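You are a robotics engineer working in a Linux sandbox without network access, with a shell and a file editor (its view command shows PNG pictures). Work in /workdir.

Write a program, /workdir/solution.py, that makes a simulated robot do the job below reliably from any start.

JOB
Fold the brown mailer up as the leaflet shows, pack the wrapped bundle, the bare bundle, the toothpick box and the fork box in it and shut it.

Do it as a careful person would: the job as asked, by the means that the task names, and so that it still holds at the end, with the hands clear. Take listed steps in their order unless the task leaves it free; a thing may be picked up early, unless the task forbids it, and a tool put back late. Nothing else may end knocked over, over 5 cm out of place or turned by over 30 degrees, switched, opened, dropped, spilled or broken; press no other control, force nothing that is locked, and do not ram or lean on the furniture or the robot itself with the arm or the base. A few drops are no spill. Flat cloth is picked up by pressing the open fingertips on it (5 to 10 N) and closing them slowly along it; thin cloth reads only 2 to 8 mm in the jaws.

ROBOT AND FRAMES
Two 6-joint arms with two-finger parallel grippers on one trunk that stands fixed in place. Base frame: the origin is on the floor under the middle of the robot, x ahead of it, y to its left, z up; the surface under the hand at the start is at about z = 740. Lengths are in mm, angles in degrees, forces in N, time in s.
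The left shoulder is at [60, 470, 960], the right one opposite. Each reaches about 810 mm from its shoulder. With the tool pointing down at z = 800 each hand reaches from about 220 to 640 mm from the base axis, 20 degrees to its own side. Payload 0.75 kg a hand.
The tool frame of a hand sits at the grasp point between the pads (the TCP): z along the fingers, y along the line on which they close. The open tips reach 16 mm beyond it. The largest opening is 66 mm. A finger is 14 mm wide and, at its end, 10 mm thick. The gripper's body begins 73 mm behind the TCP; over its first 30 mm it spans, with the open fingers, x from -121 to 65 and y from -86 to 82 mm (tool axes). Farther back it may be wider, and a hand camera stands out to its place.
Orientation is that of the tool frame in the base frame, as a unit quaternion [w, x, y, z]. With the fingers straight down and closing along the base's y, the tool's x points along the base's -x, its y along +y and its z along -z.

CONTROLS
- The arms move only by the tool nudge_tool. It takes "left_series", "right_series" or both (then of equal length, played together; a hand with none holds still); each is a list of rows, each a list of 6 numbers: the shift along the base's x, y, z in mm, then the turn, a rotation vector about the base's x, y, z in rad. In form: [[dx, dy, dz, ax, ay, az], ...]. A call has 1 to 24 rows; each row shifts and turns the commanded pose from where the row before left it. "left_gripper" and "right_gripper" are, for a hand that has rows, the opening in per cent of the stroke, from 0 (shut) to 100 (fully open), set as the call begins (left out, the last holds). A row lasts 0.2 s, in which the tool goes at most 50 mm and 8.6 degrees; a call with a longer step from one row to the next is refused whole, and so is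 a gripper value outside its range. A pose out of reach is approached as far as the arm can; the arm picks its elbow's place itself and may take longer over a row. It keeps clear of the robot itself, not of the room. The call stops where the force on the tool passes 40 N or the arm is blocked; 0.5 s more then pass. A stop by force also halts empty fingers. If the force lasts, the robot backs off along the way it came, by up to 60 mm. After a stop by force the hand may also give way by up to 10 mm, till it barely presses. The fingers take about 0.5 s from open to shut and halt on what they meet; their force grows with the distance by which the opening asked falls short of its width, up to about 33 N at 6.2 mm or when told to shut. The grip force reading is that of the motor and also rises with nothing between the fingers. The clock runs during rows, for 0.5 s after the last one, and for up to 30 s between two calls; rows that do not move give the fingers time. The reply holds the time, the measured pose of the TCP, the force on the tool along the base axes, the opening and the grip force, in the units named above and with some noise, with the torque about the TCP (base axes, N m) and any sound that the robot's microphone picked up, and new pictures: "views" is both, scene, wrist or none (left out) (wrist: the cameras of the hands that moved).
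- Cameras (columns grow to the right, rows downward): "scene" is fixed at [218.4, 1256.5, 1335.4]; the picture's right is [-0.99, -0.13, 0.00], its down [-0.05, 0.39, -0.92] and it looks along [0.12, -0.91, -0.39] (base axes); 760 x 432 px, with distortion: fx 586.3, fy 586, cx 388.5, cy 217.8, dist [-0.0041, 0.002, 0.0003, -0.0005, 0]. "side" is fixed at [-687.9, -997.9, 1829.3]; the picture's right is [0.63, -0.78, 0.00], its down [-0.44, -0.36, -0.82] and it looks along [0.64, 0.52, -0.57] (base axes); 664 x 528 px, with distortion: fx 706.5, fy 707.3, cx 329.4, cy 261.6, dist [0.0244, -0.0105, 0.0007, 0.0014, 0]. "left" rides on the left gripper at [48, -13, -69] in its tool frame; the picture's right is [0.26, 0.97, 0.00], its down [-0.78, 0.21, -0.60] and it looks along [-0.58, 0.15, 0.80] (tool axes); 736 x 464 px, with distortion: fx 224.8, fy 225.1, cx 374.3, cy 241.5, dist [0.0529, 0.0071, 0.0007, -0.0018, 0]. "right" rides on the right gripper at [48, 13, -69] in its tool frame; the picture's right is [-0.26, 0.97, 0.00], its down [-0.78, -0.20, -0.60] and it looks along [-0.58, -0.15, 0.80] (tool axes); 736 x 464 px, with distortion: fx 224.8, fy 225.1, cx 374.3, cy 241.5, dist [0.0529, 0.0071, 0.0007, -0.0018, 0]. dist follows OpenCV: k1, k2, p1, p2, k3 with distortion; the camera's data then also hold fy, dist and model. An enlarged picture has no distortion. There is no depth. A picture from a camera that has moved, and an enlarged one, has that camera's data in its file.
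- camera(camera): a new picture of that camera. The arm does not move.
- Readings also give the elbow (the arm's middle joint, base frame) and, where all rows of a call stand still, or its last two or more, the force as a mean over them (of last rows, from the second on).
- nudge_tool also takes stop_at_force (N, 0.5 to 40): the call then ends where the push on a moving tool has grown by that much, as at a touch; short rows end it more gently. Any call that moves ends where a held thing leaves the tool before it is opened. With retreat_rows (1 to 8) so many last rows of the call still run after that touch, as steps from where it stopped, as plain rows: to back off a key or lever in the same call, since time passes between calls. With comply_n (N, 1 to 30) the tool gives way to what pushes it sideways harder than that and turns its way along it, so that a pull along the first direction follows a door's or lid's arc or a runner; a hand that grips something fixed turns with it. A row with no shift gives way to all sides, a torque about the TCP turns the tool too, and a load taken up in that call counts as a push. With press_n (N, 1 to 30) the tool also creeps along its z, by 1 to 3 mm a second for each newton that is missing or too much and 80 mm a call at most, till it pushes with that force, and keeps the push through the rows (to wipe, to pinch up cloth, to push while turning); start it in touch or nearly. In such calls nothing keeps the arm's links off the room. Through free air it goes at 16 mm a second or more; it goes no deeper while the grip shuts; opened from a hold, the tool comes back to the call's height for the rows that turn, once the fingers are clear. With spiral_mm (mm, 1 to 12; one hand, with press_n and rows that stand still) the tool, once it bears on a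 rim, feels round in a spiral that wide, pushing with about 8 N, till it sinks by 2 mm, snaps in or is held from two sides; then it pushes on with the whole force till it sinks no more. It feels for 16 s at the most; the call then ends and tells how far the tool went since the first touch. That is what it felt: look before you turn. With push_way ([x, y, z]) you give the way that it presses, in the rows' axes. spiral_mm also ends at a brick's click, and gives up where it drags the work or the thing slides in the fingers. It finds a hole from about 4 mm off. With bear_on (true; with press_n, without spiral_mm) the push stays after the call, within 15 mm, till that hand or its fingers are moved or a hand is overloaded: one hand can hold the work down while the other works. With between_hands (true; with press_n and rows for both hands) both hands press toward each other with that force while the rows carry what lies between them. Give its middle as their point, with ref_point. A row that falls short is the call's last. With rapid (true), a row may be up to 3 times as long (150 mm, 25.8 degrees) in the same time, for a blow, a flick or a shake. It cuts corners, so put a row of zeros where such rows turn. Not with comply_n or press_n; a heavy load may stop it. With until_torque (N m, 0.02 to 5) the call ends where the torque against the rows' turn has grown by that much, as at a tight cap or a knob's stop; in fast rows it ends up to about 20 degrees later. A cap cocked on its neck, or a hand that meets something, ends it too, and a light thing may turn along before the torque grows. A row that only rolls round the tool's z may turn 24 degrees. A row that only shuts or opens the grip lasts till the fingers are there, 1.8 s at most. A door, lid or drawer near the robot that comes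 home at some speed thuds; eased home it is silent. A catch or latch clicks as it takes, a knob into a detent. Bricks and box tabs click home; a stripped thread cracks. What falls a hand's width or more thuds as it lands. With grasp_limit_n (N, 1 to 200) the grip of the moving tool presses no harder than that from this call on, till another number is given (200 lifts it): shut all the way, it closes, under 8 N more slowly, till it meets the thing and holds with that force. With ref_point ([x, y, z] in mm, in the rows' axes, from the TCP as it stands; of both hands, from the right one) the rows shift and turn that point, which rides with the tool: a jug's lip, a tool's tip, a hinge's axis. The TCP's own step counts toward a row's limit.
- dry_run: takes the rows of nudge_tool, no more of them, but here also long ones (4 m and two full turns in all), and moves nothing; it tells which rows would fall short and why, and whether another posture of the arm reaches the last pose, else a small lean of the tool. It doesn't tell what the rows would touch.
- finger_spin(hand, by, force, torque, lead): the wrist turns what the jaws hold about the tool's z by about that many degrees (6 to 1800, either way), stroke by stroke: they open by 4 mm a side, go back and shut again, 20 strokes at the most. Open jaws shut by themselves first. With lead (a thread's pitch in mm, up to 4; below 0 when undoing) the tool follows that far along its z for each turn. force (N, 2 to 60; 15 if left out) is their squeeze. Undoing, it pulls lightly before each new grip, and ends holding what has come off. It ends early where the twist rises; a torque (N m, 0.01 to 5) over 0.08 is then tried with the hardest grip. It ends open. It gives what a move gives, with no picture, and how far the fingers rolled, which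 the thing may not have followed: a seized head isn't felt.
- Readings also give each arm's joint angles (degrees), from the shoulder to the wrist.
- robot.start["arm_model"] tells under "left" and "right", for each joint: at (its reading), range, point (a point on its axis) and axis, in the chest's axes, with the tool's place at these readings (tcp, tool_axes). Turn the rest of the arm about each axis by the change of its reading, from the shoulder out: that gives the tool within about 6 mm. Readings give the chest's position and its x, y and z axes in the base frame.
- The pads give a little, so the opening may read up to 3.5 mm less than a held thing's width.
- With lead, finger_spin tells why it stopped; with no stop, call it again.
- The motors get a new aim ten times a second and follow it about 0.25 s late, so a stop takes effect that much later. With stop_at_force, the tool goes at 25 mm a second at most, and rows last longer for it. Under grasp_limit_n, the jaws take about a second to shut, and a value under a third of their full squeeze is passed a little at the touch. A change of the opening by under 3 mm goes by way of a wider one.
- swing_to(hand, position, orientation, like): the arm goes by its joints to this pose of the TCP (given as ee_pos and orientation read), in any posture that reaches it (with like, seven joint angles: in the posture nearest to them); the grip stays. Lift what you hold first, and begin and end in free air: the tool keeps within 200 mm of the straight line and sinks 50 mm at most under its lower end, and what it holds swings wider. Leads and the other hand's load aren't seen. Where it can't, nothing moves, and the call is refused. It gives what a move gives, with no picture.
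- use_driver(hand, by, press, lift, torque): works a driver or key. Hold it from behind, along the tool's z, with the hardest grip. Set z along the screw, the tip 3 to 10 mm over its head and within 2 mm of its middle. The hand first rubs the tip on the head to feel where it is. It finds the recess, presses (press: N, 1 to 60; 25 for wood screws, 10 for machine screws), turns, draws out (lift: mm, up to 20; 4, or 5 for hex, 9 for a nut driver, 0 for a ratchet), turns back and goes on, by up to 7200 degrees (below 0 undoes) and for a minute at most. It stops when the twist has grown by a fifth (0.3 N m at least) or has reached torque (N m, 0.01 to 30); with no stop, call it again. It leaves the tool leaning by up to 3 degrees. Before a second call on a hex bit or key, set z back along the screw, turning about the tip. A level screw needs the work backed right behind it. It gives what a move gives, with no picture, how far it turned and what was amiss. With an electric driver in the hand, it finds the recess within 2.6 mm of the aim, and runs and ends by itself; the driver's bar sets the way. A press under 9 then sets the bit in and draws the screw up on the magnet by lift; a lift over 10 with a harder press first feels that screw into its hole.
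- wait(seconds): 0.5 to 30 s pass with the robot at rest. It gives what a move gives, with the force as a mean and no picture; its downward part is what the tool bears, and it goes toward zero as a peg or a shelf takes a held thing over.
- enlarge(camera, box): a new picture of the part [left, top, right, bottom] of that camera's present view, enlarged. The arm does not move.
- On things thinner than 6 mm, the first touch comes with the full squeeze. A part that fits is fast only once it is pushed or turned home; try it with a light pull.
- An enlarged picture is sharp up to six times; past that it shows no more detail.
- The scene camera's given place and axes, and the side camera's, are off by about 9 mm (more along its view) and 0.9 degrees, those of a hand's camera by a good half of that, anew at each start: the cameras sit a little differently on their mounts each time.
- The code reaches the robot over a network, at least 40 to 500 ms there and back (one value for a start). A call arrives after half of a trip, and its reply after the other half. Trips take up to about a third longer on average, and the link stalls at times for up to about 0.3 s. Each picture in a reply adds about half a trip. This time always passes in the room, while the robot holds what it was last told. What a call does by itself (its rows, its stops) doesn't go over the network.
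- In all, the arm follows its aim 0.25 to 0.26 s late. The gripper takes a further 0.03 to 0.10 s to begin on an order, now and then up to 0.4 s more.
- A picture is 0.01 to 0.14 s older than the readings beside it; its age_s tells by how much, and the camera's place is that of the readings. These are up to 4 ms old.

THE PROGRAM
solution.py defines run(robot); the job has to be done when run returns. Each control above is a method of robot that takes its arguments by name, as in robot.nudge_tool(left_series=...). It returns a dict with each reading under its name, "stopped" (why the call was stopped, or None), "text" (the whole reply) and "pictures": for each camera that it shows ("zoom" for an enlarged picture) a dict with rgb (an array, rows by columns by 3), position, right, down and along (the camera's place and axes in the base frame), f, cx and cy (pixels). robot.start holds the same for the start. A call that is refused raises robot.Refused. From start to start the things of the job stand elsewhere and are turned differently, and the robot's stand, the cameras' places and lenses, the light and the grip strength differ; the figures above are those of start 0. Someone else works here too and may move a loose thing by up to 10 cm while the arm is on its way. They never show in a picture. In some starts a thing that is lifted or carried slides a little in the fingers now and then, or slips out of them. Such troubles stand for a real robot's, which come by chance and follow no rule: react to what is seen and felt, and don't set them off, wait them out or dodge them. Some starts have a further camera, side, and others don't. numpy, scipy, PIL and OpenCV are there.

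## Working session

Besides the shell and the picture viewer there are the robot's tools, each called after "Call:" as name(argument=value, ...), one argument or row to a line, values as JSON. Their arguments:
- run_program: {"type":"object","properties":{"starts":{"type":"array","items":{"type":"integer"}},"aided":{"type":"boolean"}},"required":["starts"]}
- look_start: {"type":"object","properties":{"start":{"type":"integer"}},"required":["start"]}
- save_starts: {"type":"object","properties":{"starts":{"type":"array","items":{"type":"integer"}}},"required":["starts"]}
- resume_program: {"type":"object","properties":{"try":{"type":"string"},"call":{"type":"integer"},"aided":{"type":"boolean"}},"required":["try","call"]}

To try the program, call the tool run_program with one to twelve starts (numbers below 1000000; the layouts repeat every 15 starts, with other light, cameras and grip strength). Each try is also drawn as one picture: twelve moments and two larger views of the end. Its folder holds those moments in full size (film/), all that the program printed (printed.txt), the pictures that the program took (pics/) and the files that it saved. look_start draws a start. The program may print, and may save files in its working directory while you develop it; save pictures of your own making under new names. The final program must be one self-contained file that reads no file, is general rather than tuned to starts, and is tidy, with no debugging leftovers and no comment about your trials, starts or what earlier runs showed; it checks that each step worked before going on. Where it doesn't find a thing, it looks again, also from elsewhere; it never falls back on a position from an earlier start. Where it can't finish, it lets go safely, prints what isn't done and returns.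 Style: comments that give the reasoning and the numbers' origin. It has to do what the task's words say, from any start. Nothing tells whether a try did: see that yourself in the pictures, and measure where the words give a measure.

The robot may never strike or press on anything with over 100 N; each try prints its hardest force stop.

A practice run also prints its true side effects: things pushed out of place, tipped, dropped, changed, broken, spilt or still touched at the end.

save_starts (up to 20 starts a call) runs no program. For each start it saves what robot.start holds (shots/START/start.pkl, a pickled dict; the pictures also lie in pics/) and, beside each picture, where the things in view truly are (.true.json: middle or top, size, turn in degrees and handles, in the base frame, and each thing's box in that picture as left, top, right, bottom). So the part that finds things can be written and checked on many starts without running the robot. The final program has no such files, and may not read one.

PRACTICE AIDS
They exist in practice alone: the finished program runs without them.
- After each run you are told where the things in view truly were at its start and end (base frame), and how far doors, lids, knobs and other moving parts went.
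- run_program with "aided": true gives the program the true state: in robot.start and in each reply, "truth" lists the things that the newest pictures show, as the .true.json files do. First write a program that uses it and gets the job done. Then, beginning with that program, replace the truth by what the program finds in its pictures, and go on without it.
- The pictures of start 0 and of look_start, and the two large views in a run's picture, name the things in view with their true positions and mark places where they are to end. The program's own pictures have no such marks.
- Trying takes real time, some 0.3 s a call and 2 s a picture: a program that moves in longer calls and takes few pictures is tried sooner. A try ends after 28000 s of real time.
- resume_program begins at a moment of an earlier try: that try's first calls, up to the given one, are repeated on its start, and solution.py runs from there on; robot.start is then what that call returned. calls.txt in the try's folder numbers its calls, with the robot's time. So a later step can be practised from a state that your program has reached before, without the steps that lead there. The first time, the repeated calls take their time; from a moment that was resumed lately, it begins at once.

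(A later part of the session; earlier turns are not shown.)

```bash
cd /workdir; cat src/a_math.py src/b_kin.py src/c_mailer.py src/d_view.py
```

```text
import time
import numpy as np
import cv2
from scipy.optimize import least_squares
from scipy.spatial.transform import Rotation

HANDS = ("left", "right")
SIDE = {"left": 1.0, "right": -1.0}     # sign of y on each hand's own side
EX, EY, EZ = np.eye(3)
TABLE = 740.0
OPEN = 66.0                             # the widest opening
TIP = np.array([0.0, 0.0, 16.0])        # the middle between the fingers' ends (tool frame)
PAD_X, PAD_Y = 7.0, 9.5                 # half a finger's width, and its thickness
LEDGE = -20.5                           # tool z from which on a finger is about 10 mm stouter to each side


def unit(v):
    v = np.asarray(v, float)
    return v / np.linalg.norm(v)


def rot(axis, degrees):
    return cv2.Rodrigues(unit(axis) * np.radians(degrees))[0]


def expm(vector):
    return cv2.Rodrigues(np.asarray(vector, float))[0]


def logm(R):
    return Rotation.from_matrix(R).as_rotvec()


def pose(R=np.eye(3), p=(0, 0, 0)):
    T = np.eye(4)
    T[:3, :3], T[:3, 3] = R, p
    return T


def inv(T):
    return pose(T[:3, :3].T, -T[:3, :3].T @ T[:3, 3])


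def apply(T, points):
    return np.asarray(points, float) @ T[:3, :3].T + T[:3, 3]


def other(hand):
    return HANDS[1 - HANDS.index(hand)]


def steps(first, last, size):
    """Even steps of at most this size that lead from first to last."""
    return np.linspace(first, last, max(1, int(np.ceil(abs(last - first) / size))) + 1)[1:]


def tip_of(T):
    return apply(T, TIP)


def turn_about(point, axis, degrees):
    R = rot(axis, degrees)
    return pose(R, point - R @ point)


def blend(A, B, s):
    """The pose a share s of the way from A to B."""
    R = expm(s * logm(B[:3, :3] @ A[:3, :3].T)) @ A[:3, :3]
    return pose(R, (1 - s) * A[:3, 3] + s * B[:3, 3])


def read_pose(reply, hand):
    w, x, y, z = reply[hand + "_orientation"]
    return pose(Rotation.from_quat([x, y, z, w]).as_matrix(), reply[hand + "_ee_pos"])


def twist(x):
    """The pose of a small shift (mm) and turn (rad)."""
    return pose(expm(x[3:6]), x[:3])


def untwist(T):
    return np.concatenate([T[:3, 3], logm(T[:3, :3])])


def on_table(x, y, yaw):
    return pose(rot(EZ, yaw), (x, y, TABLE))


def yaw_of(T):
    return np.degrees(np.arctan2(T[1, 0], T[0, 0]))


def spread(mm, degrees):
    """Six standard deviations, for a shift and a turn."""
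    return np.concatenate([np.broadcast_to(mm, 3), np.radians(np.broadcast_to(degrees, 3))])


class Trouble(Exception):
    """A step did not work and could not be put right."""


class Halt(Trouble):
    """The robot stopped a move."""


class Chain:
    """An arm's kinematics. The right arm reads as the mirror image of the left one."""

    def __init__(self, start, hand):
        model = start["arm_model"][hand]
        points = np.array(model["point"])
        self.side = SIDE[hand]
        self.shoulder = points[1] + np.round(start["chest position"], -1)
        self.upper = np.linalg.norm(points[3] - points[1])
        self.fore = np.linalg.norm(points[5] - points[3])
        self.hand = np.linalg.norm(model["tcp"] - points[5])
        elbow = points[3] - points[1]
        self.crank = np.degrees(np.arctan2(np.hypot(*elbow[:2]), elbow[2])) - model["at"][1]
        self.range = np.delete(np.array(model["range"]), 2, 0)

    def frames(self, q):
        """The tool's pose, and each joint's axis and a point on it."""
        s = self.side
        R1 = rot(EZ, -s * q[0])
        elbow = self.shoulder + R1 @ rot(EY, q[1] + self.crank) @ EZ * self.upper
        R3 = R1 @ rot(EY, q[1] + q[2])
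        wrist = elbow + R3[:, 2] * self.fore
        R4 = R3 @ rot(EZ, -s * q[3])
        R5 = R4 @ rot(EY, q[4])
        R6 = R5 @ rot(EZ, -s * q[5])
        axes = np.array([-s * EZ, R1[:, 1], R1[:, 1], -s * R3[:, 2], R4[:, 1], -s * R5[:, 2]])
        points = np.array([self.shoulder, self.shoulder, elbow, wrist, wrist, wrist])
        return pose(R6, wrist + R6[:, 2] * self.hand), axes, points

    def forward(self, q):
        return self.frames(q)[0]

    def place_wrist(self, wrist):
        """The first three joints, elbow up, for a place of the wrist."""
        w = wrist - self.shoulder
        d = min(np.linalg.norm(w), self.upper + self.fore - 0.5)
        lean = np.arctan2(np.hypot(w[0], w[1]), w[2])
        a = np.arccos((self.upper ** 2 + d * d - self.fore ** 2) / (2 * self.upper * d))
        b = np.arccos((self.fore ** 2 + d * d - self.upper ** 2) / (2 * self.fore * d))
        q1 = np.degrees(lean - a) - self.crank
        return -self.side * np.degrees(np.arctan2(w[1], w[0])), q1, np.degrees(lean + b) - q1

    def inverse(self, T, flipped=False):
        """The joints for a pose. All planned poses bend the wrist the same way, so it never has to flip."""
        s = self.side
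        q0, q1, q2 = self.place_wrist(T[:3, 3] - T[:3, 2] * self.hand)
        M = (rot(EZ, -s * q0) @ rot(EY, q1 + q2)).T @ T[:3, :3]
        roll = -s * np.degrees(np.arctan2(M[1, 2], M[0, 2]))
        bend = np.degrees(np.arccos(np.clip(M[2, 2], -1, 1)))
        spin = -s * np.degrees(np.arctan2(M[2, 1], -M[2, 0]))
        wrist = (roll + 180, -bend, spin + 180) if flipped else (roll, bend, spin)
        return (np.array([q0, q1, q2, *wrist]) + 180) % 360 - 180

    def between(self, a, b, s):
        """The joints a share s of the way from a to b: the tips go straight and the wrist's joints turn evenly."""
        q = a + s * (b - a)
        tip = (1 - s) * tip_of(self.forward(a)) + s * tip_of(self.forward(b))
        for _ in range(8):
            T, axes, points = self.frames(q)
            miss = tip - tip_of(T)
            if np.linalg.norm(miss) < 0.05:
                break
            J = np.radians(np.cross(axes[:3], tip_of(T) - points[:3])).T
            q[:3] += np.linalg.solve(J.T @ J + 0.05 * np.eye(3), J.T @ miss)
        return q

    def length(self, a, b):
        """The size of a move in mm, by its fastest sixth. A degree counts as 5 mm, much as in a row's limits."""
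        poses = [self.forward(self.between(a, b, s)) for s in np.linspace(0, 1, 7)]
        change = np.array([untwist(inv(A) @ B) for A, B in zip(poses, poses[1:])])
        return max(6 * np.linalg.norm(change[:, :3], axis=1).max(),
                   30 * np.degrees(np.linalg.norm(change[:, 3:], axis=1).max()), 3 * np.abs(b - a).max())

    def margin(self, T):
        """How far a pose is inside the arm's limits: the least of the joints' room in degrees and the reach in mm."""
        q = self.inverse(T)
        reach = self.upper + self.fore - np.linalg.norm(T[:3, 3] - T[:3, 2] * self.hand - self.shoulder)
        return min(reach, (q - self.range[:, 0]).min(), (self.range[:, 1] - q).min())


# ---------------------------------------------------------------------------
# The mailer. Its frame: origin in the middle of the floor panel's underside, X toward the lid,
# Y to the left, Z up. All sizes (mm) were measured on rectified pictures of the flat blank.
# ---------------------------------------------------------------------------
CARD = 3.0
HALF_DEPTH, HALF_LENGTH, WALL = 55.5, 137.2, 56.8      # between the creases
LID_X, TUCK_X, TUCK_END = 112.3, 220.4, 272.0
EAR_Y, WING_Y, TOP_Y, INNER_Y, INNER_END = 133.8, 126.2, 194.4, 201.0, 255.0


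def both_halves(points):
    return points + [(x, -y) for x, y in points[::-1]]


def die_cut():
    """name: (parent, point on the crease, way from the crease into the panel, outline)."""
    ear = [(58.0, EAR_Y), (58.0, 180.5), (61.5, 184.5), (94.0, 184.5), (109.0, 160.0), (110.5, EAR_Y)]
    wing = [(113.5, WING_Y), (115.5, 134.0), (121.5, 144.0), (131.0, 154.0), (144.5, 164.0), (161.0, 174.0),
            (197.0, 174.0), (213.0, WING_Y)]
    panels = {
        "floor": (None, None, None, both_halves([(-HALF_DEPTH, HALF_LENGTH), (HALF_DEPTH, HALF_LENGTH)])),
        "front": ("floor", (-HALF_DEPTH, 0), (-1, 0), both_halves(
            [(-101.0, 0.1), (-104.0, 8.0), (-112.0, 11.0), (-112.0, EAR_Y), (-HALF_DEPTH, EAR_Y)])),
        "back": ("floor", (HALF_DEPTH, 0), (1, 0), both_halves([(HALF_DEPTH, EAR_Y), (LID_X, EAR_Y)])),
        "lid": ("back", (LID_X, 0), (1, 0), both_halves([(LID_X, WING_Y), (TUCK_X, WING_Y)])),
        "tuck": ("lid", (TUCK_X, 0), (1, 0), both_halves(
            [(TUCK_X, 122.5), (251.0, 122.0), (261.5, 119.0), (269.0, 111.5), (TUCK_END, 101.0)])),
    }
    for hand, s in SIDE.items():
        for name, parent, y, outline in (
                ("front ear", "front", EAR_Y, [(-x, y) for x, y in ear]),
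                ("back ear", "back", EAR_Y, ear),
                ("wing", "lid", WING_Y, wing),
                ("outer", "floor", HALF_LENGTH, [(-56.3, HALF_LENGTH), (-56.3, TOP_Y), (56.3, TOP_Y), (56.3, HALF_LENGTH)]),
                ("top", hand + " outer", TOP_Y, [(-52.5, TOP_Y), (-52.5, INNER_Y), (52.5, INNER_Y), (52.5, TOP_Y)]),
                ("inner", hand + " top", INNER_Y, [(-52.5, INNER_Y), (-50.8, INNER_END), (50.8, INNER_END), (52.5, INNER_Y)])):
            panels[f"{hand} {name}"] = (parent, (0, s * y), (0, s), [(a, s * b) for a, b in outline])
    return panels


PANELS = die_cut()
NAMES = list(PANELS)
HINGES = NAMES[1:]
MAP_ORIGIN, MAP_SCALE = np.array([-130.0, -280.0]), 2


def panel_map():
    """The flat blank as a raster of panel numbers (-1: no card)."""
    raster = np.full((560 * MAP_SCALE, 420 * MAP_SCALE), -1, np.int16)
    for k, name in enumerate(NAMES):
        corners = (np.array(PANELS[name][3]) - MAP_ORIGIN) * MAP_SCALE
        cv2.fillPoly(raster, [np.round(corners).astype(np.int32)], k)
    return raster


PANEL_MAP = panel_map()


def panel_at(flat):
    cell = np.round(np.clip((flat[..., :2] - MAP_ORIGIN) * MAP_SCALE, 0, np.array(PANEL_MAP.shape[::-1]) - 1))
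    cell = cell.astype(int)
    return PANEL_MAP[cell[..., 1], cell[..., 0]]


def panel_poses(frame, angles):
    """For each panel the pose that takes its flat coordinates (z = 0 in mid-card) to the base frame."""
    poses = {"floor": frame @ pose(p=(0, 0, CARD / 2))}
    for name in HINGES:
        parent, point, way, _ = PANELS[name]
        poses[name] = poses[parent] @ turn_about(np.append(point, 0.0), np.cross(np.append(way, 0), EZ),
                                                 angles.get(name, 0.0))
    return poses


def edge_samples(spacing=7.0):
    """Points along every panel's rim: panel number, flat place, outward normal, and whether it is a cut edge."""
    rows = []
    for k, name in enumerate(NAMES):
        corners = np.array(PANELS[name][3], float)
        for a, b in zip(corners, np.roll(corners, -1, 0)):
            length = np.linalg.norm(b - a)
            if length < 6:
                continue
            normal = np.array([b[1] - a[1], a[0] - b[0]]) / length
            if panel_at((a + b) / 2 + 1.5 * normal) == k:
                normal = -normal
            count = max(1, int(length / spacing))
            for s in (np.arange(count) + 0.5) / count:
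                point = a + s * (b - a)
                beyond = panel_at(point + 1.2 * normal)
                joined = beyond >= 0 and (PANELS[NAMES[beyond]][0] == name or PANELS[name][0] == NAMES[beyond])
                rows.append([k, *point, *normal, not joined])
    return np.array(rows)


RIM = edge_samples()


# ---------------------------------------------------------------------------
# Pictures
# ---------------------------------------------------------------------------
class View:
    """One picture, made free of distortion, with its camera's pose (x right, y down, z along)."""

    def __init__(self, picture):
        rgb = np.ascontiguousarray(picture["rgb"], np.uint8)
        self.K = np.array([[picture["f"], 0, picture["cx"]], [0, picture.get("fy", picture["f"]), picture["cy"]], [0, 0, 1]])
        if picture.get("dist") is not None:
            rgb = cv2.undistort(rgb, self.K, np.array(picture["dist"], float))
        axes = np.array([picture["right"], picture["down"], picture["along"]], float).T
        self.given = pose(Rotation.from_matrix(axes).as_matrix(), picture["position"])
        self.pose = self.given
        self.rgb = rgb
        self.size = np.array(rgb.shape[1::-1])
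        # Logarithms turn shade and colour cast into plain offsets; the 6 tames the grain in the dark.
        log = np.log(cv2.GaussianBlur(rgb.astype(np.float32), (0, 0), 0.7) + 6)
        self.light = log.mean(2)
        self.warm = log[..., 0] - log[..., 2]
        self.green = log[..., 1] - (log[..., 0] + log[..., 2]) / 2
        self.dark = np.percentile(self.light, 90) - 1.15

    def project(self, points, camera=None):
        c = apply(inv(self.pose if camera is None else camera), points)
        depth = np.maximum(c[..., 2:], 1.0)
        return c[..., :2] / depth * self.K[[0, 1], [0, 1]] + self.K[:2, 2], c[..., 2]

    def rays(self, pixels):
        xy = (np.asarray(pixels, float) - self.K[:2, 2]) / self.K[[0, 1], [0, 1]]
        return np.concatenate([xy, np.ones_like(xy[..., :1])], -1) @ self.pose[:3, :3].T

    def on_plane(self, pixels, z):
        rays = self.rays(pixels)
        return self.pose[:3, 3] + rays * ((z - self.pose[2, 3]) / rays[..., 2:])

    def inside(self, pixels, border=0):
        return ((pixels >= border) & (pixels <= self.size - 1 - border)).all(-1)


def sample(image, pixels):
    pixels = np.asarray(pixels, np.float32)
    if not pixels.size:
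        return np.zeros(pixels.shape[:-1] + image.shape[2:], image.dtype)
    flat = pixels.reshape(-1, pixels.shape[-2], 2)
    return cv2.remap(image, flat[..., 0], flat[..., 1], cv2.INTER_LINEAR,
                     borderMode=cv2.BORDER_REPLICATE).reshape(pixels.shape[:-1] + image.shape[2:])


def cast(poses, origin, rays):
    """For rays from one origin: the first panel hit (-1: none), and at what multiple of the ray."""
    first = np.full(rays.shape[:-1], -1)
    reach = np.full(rays.shape[:-1], np.inf)
    for k, name in enumerate(NAMES):
        T = poses[name]
        o, d = (origin - T[:3, 3]) @ T[:3, :3], rays @ T[:3, :3]
        t = -o[2] / np.where(np.abs(d[..., 2]) < 1e-9, 1e-9, d[..., 2])
        hit = (t > 0) & (t < reach) & (panel_at(o + t[..., None] * d) == k)
        first[hit], reach[hit] = k, t[hit]
    return first, reach
```

```bash
cd /workdir; cat src/e_fit.py src/f_arm.py src/g_calib.py src/h_job.py
```

```text
def lineage(name):
    """The hinges that move a panel."""
    return [] if name == "floor" else lineage(PANELS[name][0]) + [name]


MOVED_BY = np.array([[hinge in lineage(name) for hinge in HINGES] for name in NAMES])


def outline_points(view, poses):
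    """Rim points that the model shows against something other than card: panel, place, pixel, outward way."""
    panel = RIM[:, 0].astype(int)
    T = np.array([poses[name] for name in NAMES])[panel]
    mid = np.einsum("nij,nj->ni", T[:, :3, :2], RIM[:, 1:3]) + T[:, :3, 3]
    out = np.einsum("nij,nj->ni", T[:, :3, :2], RIM[:, 3:5])
    face = T[:, :3, 2]
    eye = view.pose[:3, 3]
    # The plane through the eye and the edge touches the card at whichever face lies farther out.
    across = np.cross(np.cross(face, out), mid - eye)
    across *= np.sign((across * out).sum(1, keepdims=True)) / np.linalg.norm(across, axis=1, keepdims=True)
    points = mid + face * np.sign((across * face).sum(1, keepdims=True)) * CARD / 2
    pixels, depth = view.project(points)
    way = (across @ view.pose[:3, :3])[:, :2]
    way /= np.linalg.norm(way, axis=1, keepdims=True) + 1e-9
    keep = (depth > 25) & view.inside(pixels, 4)
    _, reach = cast(poses, eye, mid - 0.7 * out - eye)
    keep &= reach > 1 - 2.5 / np.maximum(depth, 1)
    behind, _ = cast(poses, eye, view.rays(np.stack([pixels + way * 3, pixels + way * 6])))
    keep &= (behind < 0).all(0)
    return panel[keep], points[keep], pixels[keep], way[keep]


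def peak(score, curve):
    """Per row: where the score is highest, refined by a parabola through the curve, and that score."""
    best = np.clip(score.argmax(1), 1, score.shape[1] - 2)
    rows = np.arange(len(best))
    a, b, c = curve[rows, best - 1], curve[rows, best], curve[rows, best + 1]
    return best + np.clip(0.5 * (a - c) / np.minimum(a - 2 * b + c, -1e-6), -1, 1), score[rows, best]


def find_outline(view, pixels, way, span):
    """Along each normal: the offset (px) of the step from warm card to paler ground, and a 0..1 weight."""
    steps = np.arange(-span - 5, span + 6)
    where = pixels[:, None] + way[:, None] * steps[None, :, None]
    warm, light = sample(view.warm, where), sample(view.light, where)
    n = len(steps) - 10

    def band(values, first):
        return sum(values[:, first + k:first + k + n] for k in range(3)) / 3
    drop = band(warm, 1) - band(warm, 7)
    lit = np.minimum(band(light, 0), band(light, 8)) > view.dark
    slope = warm[:, 4:4 + n] - warm[:, 6:6 + n]
    score = np.where(lit & (drop > 0.18), slope, 0) * (1 - 0.5 * (steps[5:-5] / span) ** 2)
    offset, height = peak(score, slope)
    hidden = ~lit[:, max(0, span - 3):span + 4].any(1) & (height <= 0.04)
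    return offset - span, np.where(hidden, -1.0, height > 0.04)


def pull_of(view, points, way):
    """Pixels gained along `way` per mm that each point moves, in the camera's axes; and the points in those axes."""
    c = apply(inv(view.pose), points)
    return np.column_stack([way, -(way * c[:, :2]).sum(1) / c[:, 2]]) * view.K[0, 0] / c[:, 2:], c


class Fit:
    """Fits the mailer's frame, its creases and the cameras' poses to the edges in some pictures.

    Each unknown is tied to its first value by a standard deviation; a crease without one stays as given.
    """

    def __init__(self, views, frame, angles, frame_sd, angle_sd, camera_sd, spans):
        self.views, self.frame, self.angles = views, frame, dict(angles)
        first = [frame, np.array([angles.get(name, 0.0) for name in HINGES])] + [view.pose for view in views]
        sd = np.concatenate([frame_sd, [angle_sd.get(name, 0) for name in HINGES], *camera_sd])
        stiffness = 1 / np.maximum(sd, 1e-5) ** 2
        for span in spans:
            found = [self.measure(view, span) for view in views]
            for _ in range(3):
                J, miss, weight = self.linearise(found, span)
                now = np.array([self.angles.get(name, 0.0) for name in HINGES])
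                drift = np.concatenate([untwist(inv(first[0]) @ self.frame), now - first[1]]
                                       + [untwist(inv(T) @ view.pose) for T, view in zip(first[2:], views)])
                # Wide searches find many wrong edges, so they count for less against the first values.
                self.evidence = J.T @ (J * weight[:, None])
                tie = stiffness * max(1.0, span / 3) ** 2
                step = np.linalg.solve(self.evidence + np.diag(tie), J.T @ (weight * miss) - tie * drift)
                self.frame = self.frame @ twist(step[:6])
                self.angles = dict(zip(HINGES, now + step[6:6 + len(HINGES)]))
                for k, view in enumerate(views):
                    view.pose = view.pose @ twist(step[6 + len(HINGES) + 6 * k:])
        self.doubt = dict(zip(HINGES, np.sqrt(np.diag(np.linalg.inv(self.evidence + np.diag(stiffness))))[6:]))
        self.panel = np.concatenate([f[0] for f in found])
        self.matched = weight > 0.4
        self.share = self.matched.mean() if len(weight) else 0.0

    def measure(self, view, span):
        poses = panel_poses(self.frame, self.angles)
        panel, points, pixels, way = outline_points(view, poses)
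        offset, weight = find_outline(view, pixels, way, span)
        seen = weight >= 0
        T = np.array([inv(poses[name]) for name in NAMES])[panel]
        flat = np.einsum("nij,nj->ni", T[:, :3, :3], points) + T[:, :3, 3]
        return panel[seen], flat[seen], (pixels + way * offset[:, None])[seen], way[seen], weight[seen]

    def linearise(self, found, span):
        poses = panel_poses(self.frame, self.angles)
        stack = np.array([poses[name] for name in NAMES])
        pivots = np.array([apply(poses[name], [*PANELS[name][1], 0]) for name in HINGES])
        axes = np.array([poses[name][:3, :3] @ np.cross([*PANELS[name][2], 0], EZ) for name in HINGES])
        blocks, misses, weights = [], [], []
        for k, (view, (panel, flat, target, way, weight)) in enumerate(zip(self.views, found)):
            points = np.einsum("nij,nj->ni", stack[panel, :3, :3], flat) + stack[panel, :3, 3]
            miss = ((target - view.project(points)[0]) * way).sum(1)
            pull, c = pull_of(view, points, way)
            world = pull @ view.pose[:3, :3].T
            J = np.zeros((len(panel), 6 + len(HINGES) + 6 * len(self.views)))
            J[:, :3] = world @ self.frame[:3, :3]
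            J[:, 3:6] = np.cross(points - self.frame[:3, 3], world) @ self.frame[:3, :3]
            lever = np.cross(points[:, None] - pivots, world[:, None])
            J[:, 6:6 + len(HINGES)] = np.radians((lever * axes).sum(2)) * MOVED_BY[panel]
            J[:, 6 + len(HINGES) + 6 * k:][:, :6] = np.column_stack([-pull, -np.cross(c, pull)])
            blocks.append(J)
            misses.append(miss)
            weights.append(weight / (1 + (miss / (0.3 * span)) ** 2) ** 2)
        return np.concatenate(blocks), np.concatenate(misses), np.concatenate(weights)


def table_warmth(view):
    """How warm the bare table looks in this camera. Card lies 0.4 above it, and nothing large lies below."""
    grid = np.stack(np.meshgrid(np.arange(270, 640, 8.0), np.arange(-450, 500, 8.0), [TABLE]), -1).reshape(-1, 3)
    pixels, depth = view.project(grid)
    pixels = pixels[view.inside(pixels) & (depth > 20)]
    if len(pixels) < 50:
        raise Trouble("a picture does not show the table")
    warm = sample(view.warm, pixels)[sample(view.light, pixels) > view.dark + 0.3]
    low = np.percentile(warm, 15)
    return np.median(warm[warm < low + 0.18])


def find_blank(view):
    """The flat blank's rough frame, as seen from the view's pose, and the share of the picture that agrees."""
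    cell, corner = 5.0, np.array([-50.0, -550.0])
    grid = np.stack(np.meshgrid(corner[0] + cell * np.arange(200), corner[1] + cell * np.arange(220), [TABLE]), -1)[:, :, 0]
    pixels, depth = view.project(grid)
    warm = sample(view.warm, pixels) - table_warmth(view)
    seen = view.inside(pixels) & (depth > 20) & (sample(view.light, pixels) > view.dark)
    card = (np.where((warm > 0.22) & (warm < 0.65), 1, -1) * seen).astype(np.float32)
    around = np.stack(np.meshgrid(*[cell * np.arange(-62, 63)] * 2), -1)
    best = (-np.inf,)
    for yaw in np.arange(-45.0, 46, 3):
        shape = (panel_at(around @ rot(EZ, yaw)[:2, :2]) >= 0).astype(np.uint8)
        template = (2.0 * shape - cv2.dilate(shape, np.ones((11, 11), np.uint8))).astype(np.float32)
        _, score, _, at = cv2.minMaxLoc(cv2.matchTemplate(card, template, cv2.TM_CCORR))
        if score > best[0]:
            shown = (np.abs(template) * seen[at[1]:at[1] + 125, at[0]:at[0] + 125]).sum()
            best = (score, on_table(*(corner + cell * (np.array(at) + 62)), yaw), score / max(shown, 2000))
    return best[1], best[2]


def finger_edges():
    """Points on the outline of the open fingers' ends (tool frame), the outline's way there, and the way out."""
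    rows = []
    for s in (1, -1):
        for u in np.arange(3.0, 36, 3):
            rows.append([(8.3 + 0.2 * u, s * (OPEN / 2 + 2.3 + 0.434 * u), 16 - u), (0.2, s * 0.434, -1), (1, s * 0.3, 0.3)])
            rows.append([(-1.5 - 0.361 * u, s * (OPEN / 2 + 0.099 * u), 16 - u), (-0.361, s * 0.099, -1), (-1, -s, 0)])
        rows += [[(x, s * OPEN / 2, 16), (1, 0, 0), (0, -s, 1)] for x in (1.0, 3.4, 5.8)]
    return np.array(rows).transpose(1, 0, 2)


MOUNT_SD = spread((3, 3, 6), 0.35)       # the task's "good half" of 9 mm and 0.9 degrees, most along the view


def fit_mount(views, given):
    """Where a hand camera sits in the tool frame, from its open black fingers; also that fit's information."""
    points, along, outward = finger_edges()
    view, x = views[0], np.zeros(6)
    grey = np.median([v.rgb.astype(np.float32).mean(2) for v in views], 0).astype(np.float32)
    for span in (26, 16, 8, 4, 3):
        mount = given @ twist(x)
        pixels = view.project(points, mount)[0]
        way = (view.project(points + along, mount)[0] - pixels)[:, ::-1] * [1, -1]
        way *= (np.sign(((view.project(points + outward, mount)[0] - pixels) * way).sum(1)) / np.hypot(*way.T))[:, None]
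        steps = np.arange(-span - 3, span + 4)
        profile = sample(grey, pixels[:, None] + way[:, None] * steps[None, :, None])
        slope = profile[:, 4:-2] - profile[:, 2:-4]
        offset, height = peak(slope * (profile[:, 6:] > 1.6 * profile[:, :-6]), slope)
        target, seen = pixels + way * (offset - span)[:, None], height > 12

        def misses(x):
            miss = ((view.project(points, given @ twist(x))[0] - target) * way).sum(1)
            return np.concatenate([miss * seen / max(0.7, span / 6), x / MOUNT_SD])
        result = least_squares(misses, x, loss="cauchy", x_scale=MOUNT_SD)
        x = result.x
    if (seen & (np.abs(result.fun[:-6]) < 1.5)).mean() < 0.6:
        raise Trouble("a hand camera does not show its fingertips")
    return given @ twist(x), result.jac.T @ result.jac


# ---------------------------------------------------------------------------
# Moving the arms
# ---------------------------------------------------------------------------
# A joint rests behind its command by sag and friction. In degrees, fitted to logged free moves:
# SAG per N m of the arm's own weight, and DRAG plus LOAD_DRAG per N m against the way it last turned.
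SAG = np.array([0, 0.2, 0.083, 0.3, 0.18, 0])
DRAG = np.array([0.17, 0.62, 0.0, 0.15, 0.28, 0.18])
LOAD_DRAG = np.array([0, 0.08, 0.15, 0, 0, 0])
GIVE = 1 / np.array([2.4, 4.6, 4.0, 0.9, 1.4, 0.3])       # degrees per N m from outside
NO_PUSH = np.zeros(3)


class Arm:
    """Turns wanted true poses into commanded ones, and readings into true poses."""

    def __init__(self, start, hand):
        self.name = hand
        self.chain = Chain(start, hand)
        self.offset = np.zeros(6)        # true joint angles less their readings
        self.given_mount = inv(read_pose(start, hand)) @ View(start["pictures"][hand]).given
        self.mount = self.given_mount    # the camera in the tool frame
        self.update(start)
        self.trim = np.zeros(6)          # what is learnt of the lag beyond the fitted figures
        self.rebase()

    def update(self, reply):
        self.joints = self.chain.inverse(read_pose(reply, self.name), reply[self.name + "_joint angles"][5] < 0)
        self.opening = reply[self.name + "_opening"]
        self.force = np.array(reply[self.name + "_ft_force"])

    @property
    def pose(self):
        return self.chain.forward(self.joints + self.offset)

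    @property
    def goal(self):
        return self.chain.forward(self.aim + self.offset)

    def weight_torque(self, q):
        """N m at each joint, from rough link masses (kg) of an arm of this size."""
        T, axes, points = self.chain.frames(q)
        elbow, wrist = points[2], points[3]
        links = ((0.8, 0.69 * elbow + 0.31 * points[0], 2), (0.32, 0.65 * elbow + 0.35 * wrist, 3),
                 (0.41, 0.15 * elbow + 0.85 * wrist, 4), (0.72, apply(T, [-8, 0, -100]), 6))
        torque = np.zeros(6)
        for mass, centre, carried_by in links:
            torque[:carried_by] += (np.cross(centre - points, -0.00981 * mass * EZ) * axes).sum(1)[:carried_by]
        return torque

    def command(self, q):
        load = self.weight_torque(q)
        T, axes, points = self.chain.frames(q)
        effort = (np.cross(tip_of(T) - points, self.push / 1000) * axes).sum(1)
        friction = self.heading * (DRAG + LOAD_DRAG * np.abs(load - effort))
        return self.chain.forward(q - SAG * load + GIVE * effort + friction + self.trim)

    def rebase(self):
        """At the start and after a stop the robot is told to stay just where it is."""
        self.aim = self.joints.copy()    # the readings that the last row asked for
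        self.heading = np.zeros(6)       # -1..1: which way each joint last turned
        self.push = NO_PUSH              # N that the fingertips are to put on what they touch
        self.sent = self.command(self.aim)

    def row(self, joints, push):
        """The row that brings the arm to these true joint angles, pushing there with that force."""
        q = joints - self.offset
        self.heading = np.clip(self.heading + (q - self.aim) / 0.15, -1, 1)
        self.aim, self.push = q, push
        before, self.sent = self.sent, self.command(q)
        return [*(self.sent[:3, 3] - before[:3, 3]), *logm(self.sent[:3, :3] @ before[:3, :3].T)]


def hand_pose(place, along, across, point=TIP):
    """The TCP pose with the tool's `point` at `place`, the fingers pointing `along`, the camera toward `across`."""
    z = unit(along)
    x = unit(across - z * np.dot(across, z))
    R = np.column_stack([x, np.cross(z, x), z])
    return pose(R, place - R @ point)


class Rig:
    """Both arms, moved together along paths of true poses."""

    def __init__(self, robot):
        self.robot = robot
        self.arms = {hand: Arm(robot.start, hand) for hand in HANDS}
        self.reply = robot.start

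    def move(self, paths, speed=120.0, grip=None, free=(), pause=0, **options):
        """Runs each hand through its list of poses, or of (pose, push); the k-th ones are reached together.

        Hands named in `free` end in free air, so what they miss their aim by is learnt as trim.
        """
        paths = {hand: [w if isinstance(w, tuple) else (w, NO_PUSH) for w in (path if isinstance(path, list) else [path])]
                 for hand, path in paths.items()}
        plan = {hand: [(arm.aim + arm.offset, arm.push)] for hand, arm in self.arms.items()}
        for k in range(max(map(len, paths.values()), default=1)):
            legs, rows = {}, 1
            for hand, arm in self.arms.items():
                a, pushed = plan[hand][-1]
                b, push = a, pushed
                if k < len(paths.get(hand, ())):
                    T, push = paths[hand][k]
                    if arm.chain.margin(T) < 0:
                        raise Trouble(f"the {hand} arm does not reach far enough")
                    b = arm.chain.inverse(T)
                legs[hand] = a, b, pushed, push
                # A row lasts 0.2 s and changes a push by 3 N at most.
                rows = max(rows, arm.chain.length(a, b) / (0.2 * speed), np.linalg.norm(push - pushed) / 3)
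            for hand, (a, b, pushed, push) in legs.items():
                plan[hand] += [(self.arms[hand].chain.between(a, b, s), pushed + s * (push - pushed))
                               for s in steps(0, 1, 1 / (rows - 0.05))]
        plan = {hand: rows[1:] + rows[-1:] * pause for hand, rows in plan.items()}
        PLAN(self, plan, speed, grip)
        rows = []
        for step in zip(plan["left"], plan["right"]):
            row = np.array([self.arms[hand].row(*aim) for hand, aim in zip(HANDS, step)])
            # Where joints turn back, the allowance for friction can carry a row past its limits (50 mm, 0.15 rad).
            parts = int(max(np.linalg.norm(row[:, :3], axis=1).max() / 49, np.linalg.norm(row[:, 3:], axis=1).max() / 0.147)) + 1
            rows += [row / parts] * parts
        for first in range(0, len(rows), 24):
            call = {hand + "_series": np.array(rows[first:first + 24])[:, k].tolist() for k, hand in enumerate(HANDS)}
            if first == 0:
                call.update({hand + "_gripper": float(np.clip(100 * mm / OPEN, 0, 100)) for hand, mm in (grip or {}).items()})
            self.take(self.robot.nudge_tool(**call, **options))
            TRACE(self, HANDS)
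            if self.reply["stopped"] or "hand out of reach" in self.reply["text"]:
                for arm in self.arms.values():
                    arm.rebase()
                raise Halt(self.reply["stopped"] or "an arm fell short")
        for hand in free:
            arm = self.arms[hand]
            arm.trim += 0.6 * np.clip(arm.aim - arm.joints, -0.6, 0.6)

    def take(self, reply):
        self.reply = reply
        self.clicks = getattr(self, "clicks", 0) + sum(line.count("click") for line in reply["text"].split("\n") if line.startswith("heard"))
        for arm in self.arms.values():
            arm.update(reply)

    def wait(self, seconds):
        for part in np.diff([*range(0, seconds, 30), seconds]):
            self.take(self.robot.wait(seconds=float(part)))

    def set_grip(self, hand, mm):
        """The fingers take up to a second, delays included; rows that stand still give them that time."""
        self.move({}, grip={hand: mm}, pause=3)

    def back_off(self, hand, mm):
        """The pose that far back along the fingers."""
        return self.arms[hand].goal @ pose(p=(0, 0, -mm))


# ---------------------------------------------------------------------------
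# Calibration: the flat blank is a target of known shape for the hand cameras
# ---------------------------------------------------------------------------
OFFSET_SD = np.array([1.0, 1.5, 1.5, 2.5, 2.5, 2.5])      # degrees; together the task's 2 to 6
STILL = spread(0, 0)


def sight_blank(view):
    """A camera's pose in the flat blank's frame and the information on it, or None if the blank is not clear."""
    frame, agreement = find_blank(view)
    if agreement < 0.5:
        return None
    fit = Fit([view], frame, {}, STILL, {}, [spread(20, 4)], (20, 14, 10, 6, 4, 3, 3))
    if fit.matched.sum() < 60 or fit.share < 0.6:
        return None
    return inv(frame) @ view.pose, fit.evidence[-6:, -6:]


def calibrate(arms, sightings, mounts, frames):
    """Sets the arms' joint offsets and camera mounts; returns the blank's frames.

    A sighting is (hand, joint readings, number of the blank's frame, camera pose in it, information).
    """
    # The joints' play lets a camera lie about 0.7 mm and 0.12 degrees off any rigid model.
    play = np.diag(spread(0.7, 0.12) ** 2)
    roots = [np.linalg.cholesky(np.linalg.inv(np.linalg.inv(s[4] + 1e-4 * np.linalg.inv(play)) + play)).T for s in sightings]

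    def unpack(x):
        hands = {hand: (x[12 * k:][:6], mounts[hand][0] @ twist(x[12 * k + 6:])) for k, hand in enumerate(HANDS)}
        return hands, [frame @ twist([*x[24 + 3 * k:][:2], 0, 0, 0, x[26 + 3 * k]]) for k, frame in enumerate(frames)]

    def misses(x):
        hands, placed = unpack(x)
        out = [root @ untwist(inv(placed[k] @ seen) @ arms[hand].chain.forward(q + hands[hand][0]) @ hands[hand][1])
               for root, (hand, q, k, seen, _) in zip(roots, sightings)]
        for k, hand in enumerate(HANDS):
            out += [x[12 * k:][:6] / OFFSET_SD, np.linalg.cholesky(mounts[hand][1]).T @ x[12 * k + 6:][:6]]
        return np.concatenate(out)
    result = least_squares(misses, np.zeros(24 + 3 * len(frames)), loss="soft_l1", f_scale=2.0, x_scale="jac")
    hands, placed = unpack(result.x)
    for hand in HANDS:
        arms[hand].offset, arms[hand].mount = hands[hand]
    return placed, np.linalg.norm(result.fun[:6 * len(sightings)].reshape(-1, 6), axis=1)


PARK = (-50, 255, 115)


class Cell(Rig):
    """The arms together with what is known of the cameras and the mailer."""

    def __init__(self, robot):
        super().__init__(robot)
        self.frame = None                # the mailer's pose
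        self.angles = {name: 0.0 for name in HINGES}
        self.scene = None                # the scene camera's true pose

    def at(self, hand, place, along=(0, 0, -1), across=(-1, 0, 0), point=TIP):
        """A hand's pose, given in the mailer's frame as for the left hand and mirrored for the right one."""
        mirror = np.array([1, SIDE[hand], 1])
        return self.frame @ hand_pose(mirror * place, mirror * along, mirror * across, mirror * point)

    def on(self, hand, panel, angles, place, along, across, point=TIP, frame=None):
        """The same in the flat coordinates of a panel, with the creases at these angles."""
        mirror = np.array([1, SIDE[hand], 1])
        poses = panel_poses(self.frame if frame is None else frame, {**self.angles, **angles})
        return poses[panel] @ hand_pose(mirror * place, mirror * along, mirror * across, mirror * point)

    def parked(self, hand, like=None):
        """Upright beside the mailer, where the hand has room to roll; rolled as it is for the pose `like`."""
        arm = self.arms[hand]
        q, w = arm.chain.inverse(self.at(hand, PARK)), arm.chain.inverse(arm.goal if like is None else like)
        q[5] = np.clip(w[5] + w[3] * np.cos(np.radians(w[4])), -170, 170)
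        return arm.chain.forward(q)

    def travel(self, hand, T, opening=0.0):
        self.move({hand: [self.parked(hand), self.parked(hand, T), T]}, speed=170, grip={hand: opening}, free=[hand])

    def hand_view(self, hand):
        view = View(self.robot.camera(camera=hand)["pictures"][hand])
        view.pose = self.arms[hand].pose @ self.arms[hand].mount
        return view

    def survey(self):
        """Finds the blank and calibrates both arms and the scene camera on it."""
        start = self.robot.start
        self.frame = find_blank(View(start["pictures"]["left"]))[0]
        stations = (((-30, 170, 190), (0, 0, -1), (-1, 0.6, 0)), ((-70, 140, 120), (0.35, -0.2, -1), (-1, 0.1, 0)),
                    ((10, 200, 120), (0, -0.5, -1), (-0.2, 1, 0)), ((-70, 200, 90), (0.1, -0.4, -1), (-0.8, 0.8, 0)),
                    ((-40, 130, 110), (-0.1, 0, -1), (-1, -0.3, 0)))
        sightings, views = [], {hand: [] for hand in HANDS}
        for station in stations:
            self.move({hand: self.at(hand, *station) for hand in HANDS}, free=HANDS, pause=1)
            for hand in HANDS:
                view = self.hand_view(hand)
                views[hand].append(view)
                seen = sight_blank(view)
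                if seen:
                    sightings.append((hand, self.arms[hand].joints, 0, *seen))
        mounts = {hand: fit_mount(views[hand], self.arms[hand].given_mount) for hand in HANDS}
        (self.frame,), misses = calibrate(self.arms, sightings, mounts, [self.frame])
        view = View(self.robot.camera(camera="scene")["pictures"]["scene"])
        self.scene = self.frame @ sight_blank(view)[0]
        self.scene_K = view.K
        LOG("survey", len(sightings), misses, self.frame[:2, 3], yaw_of(self.frame), *[self.arms[h].offset for h in HANDS])
```

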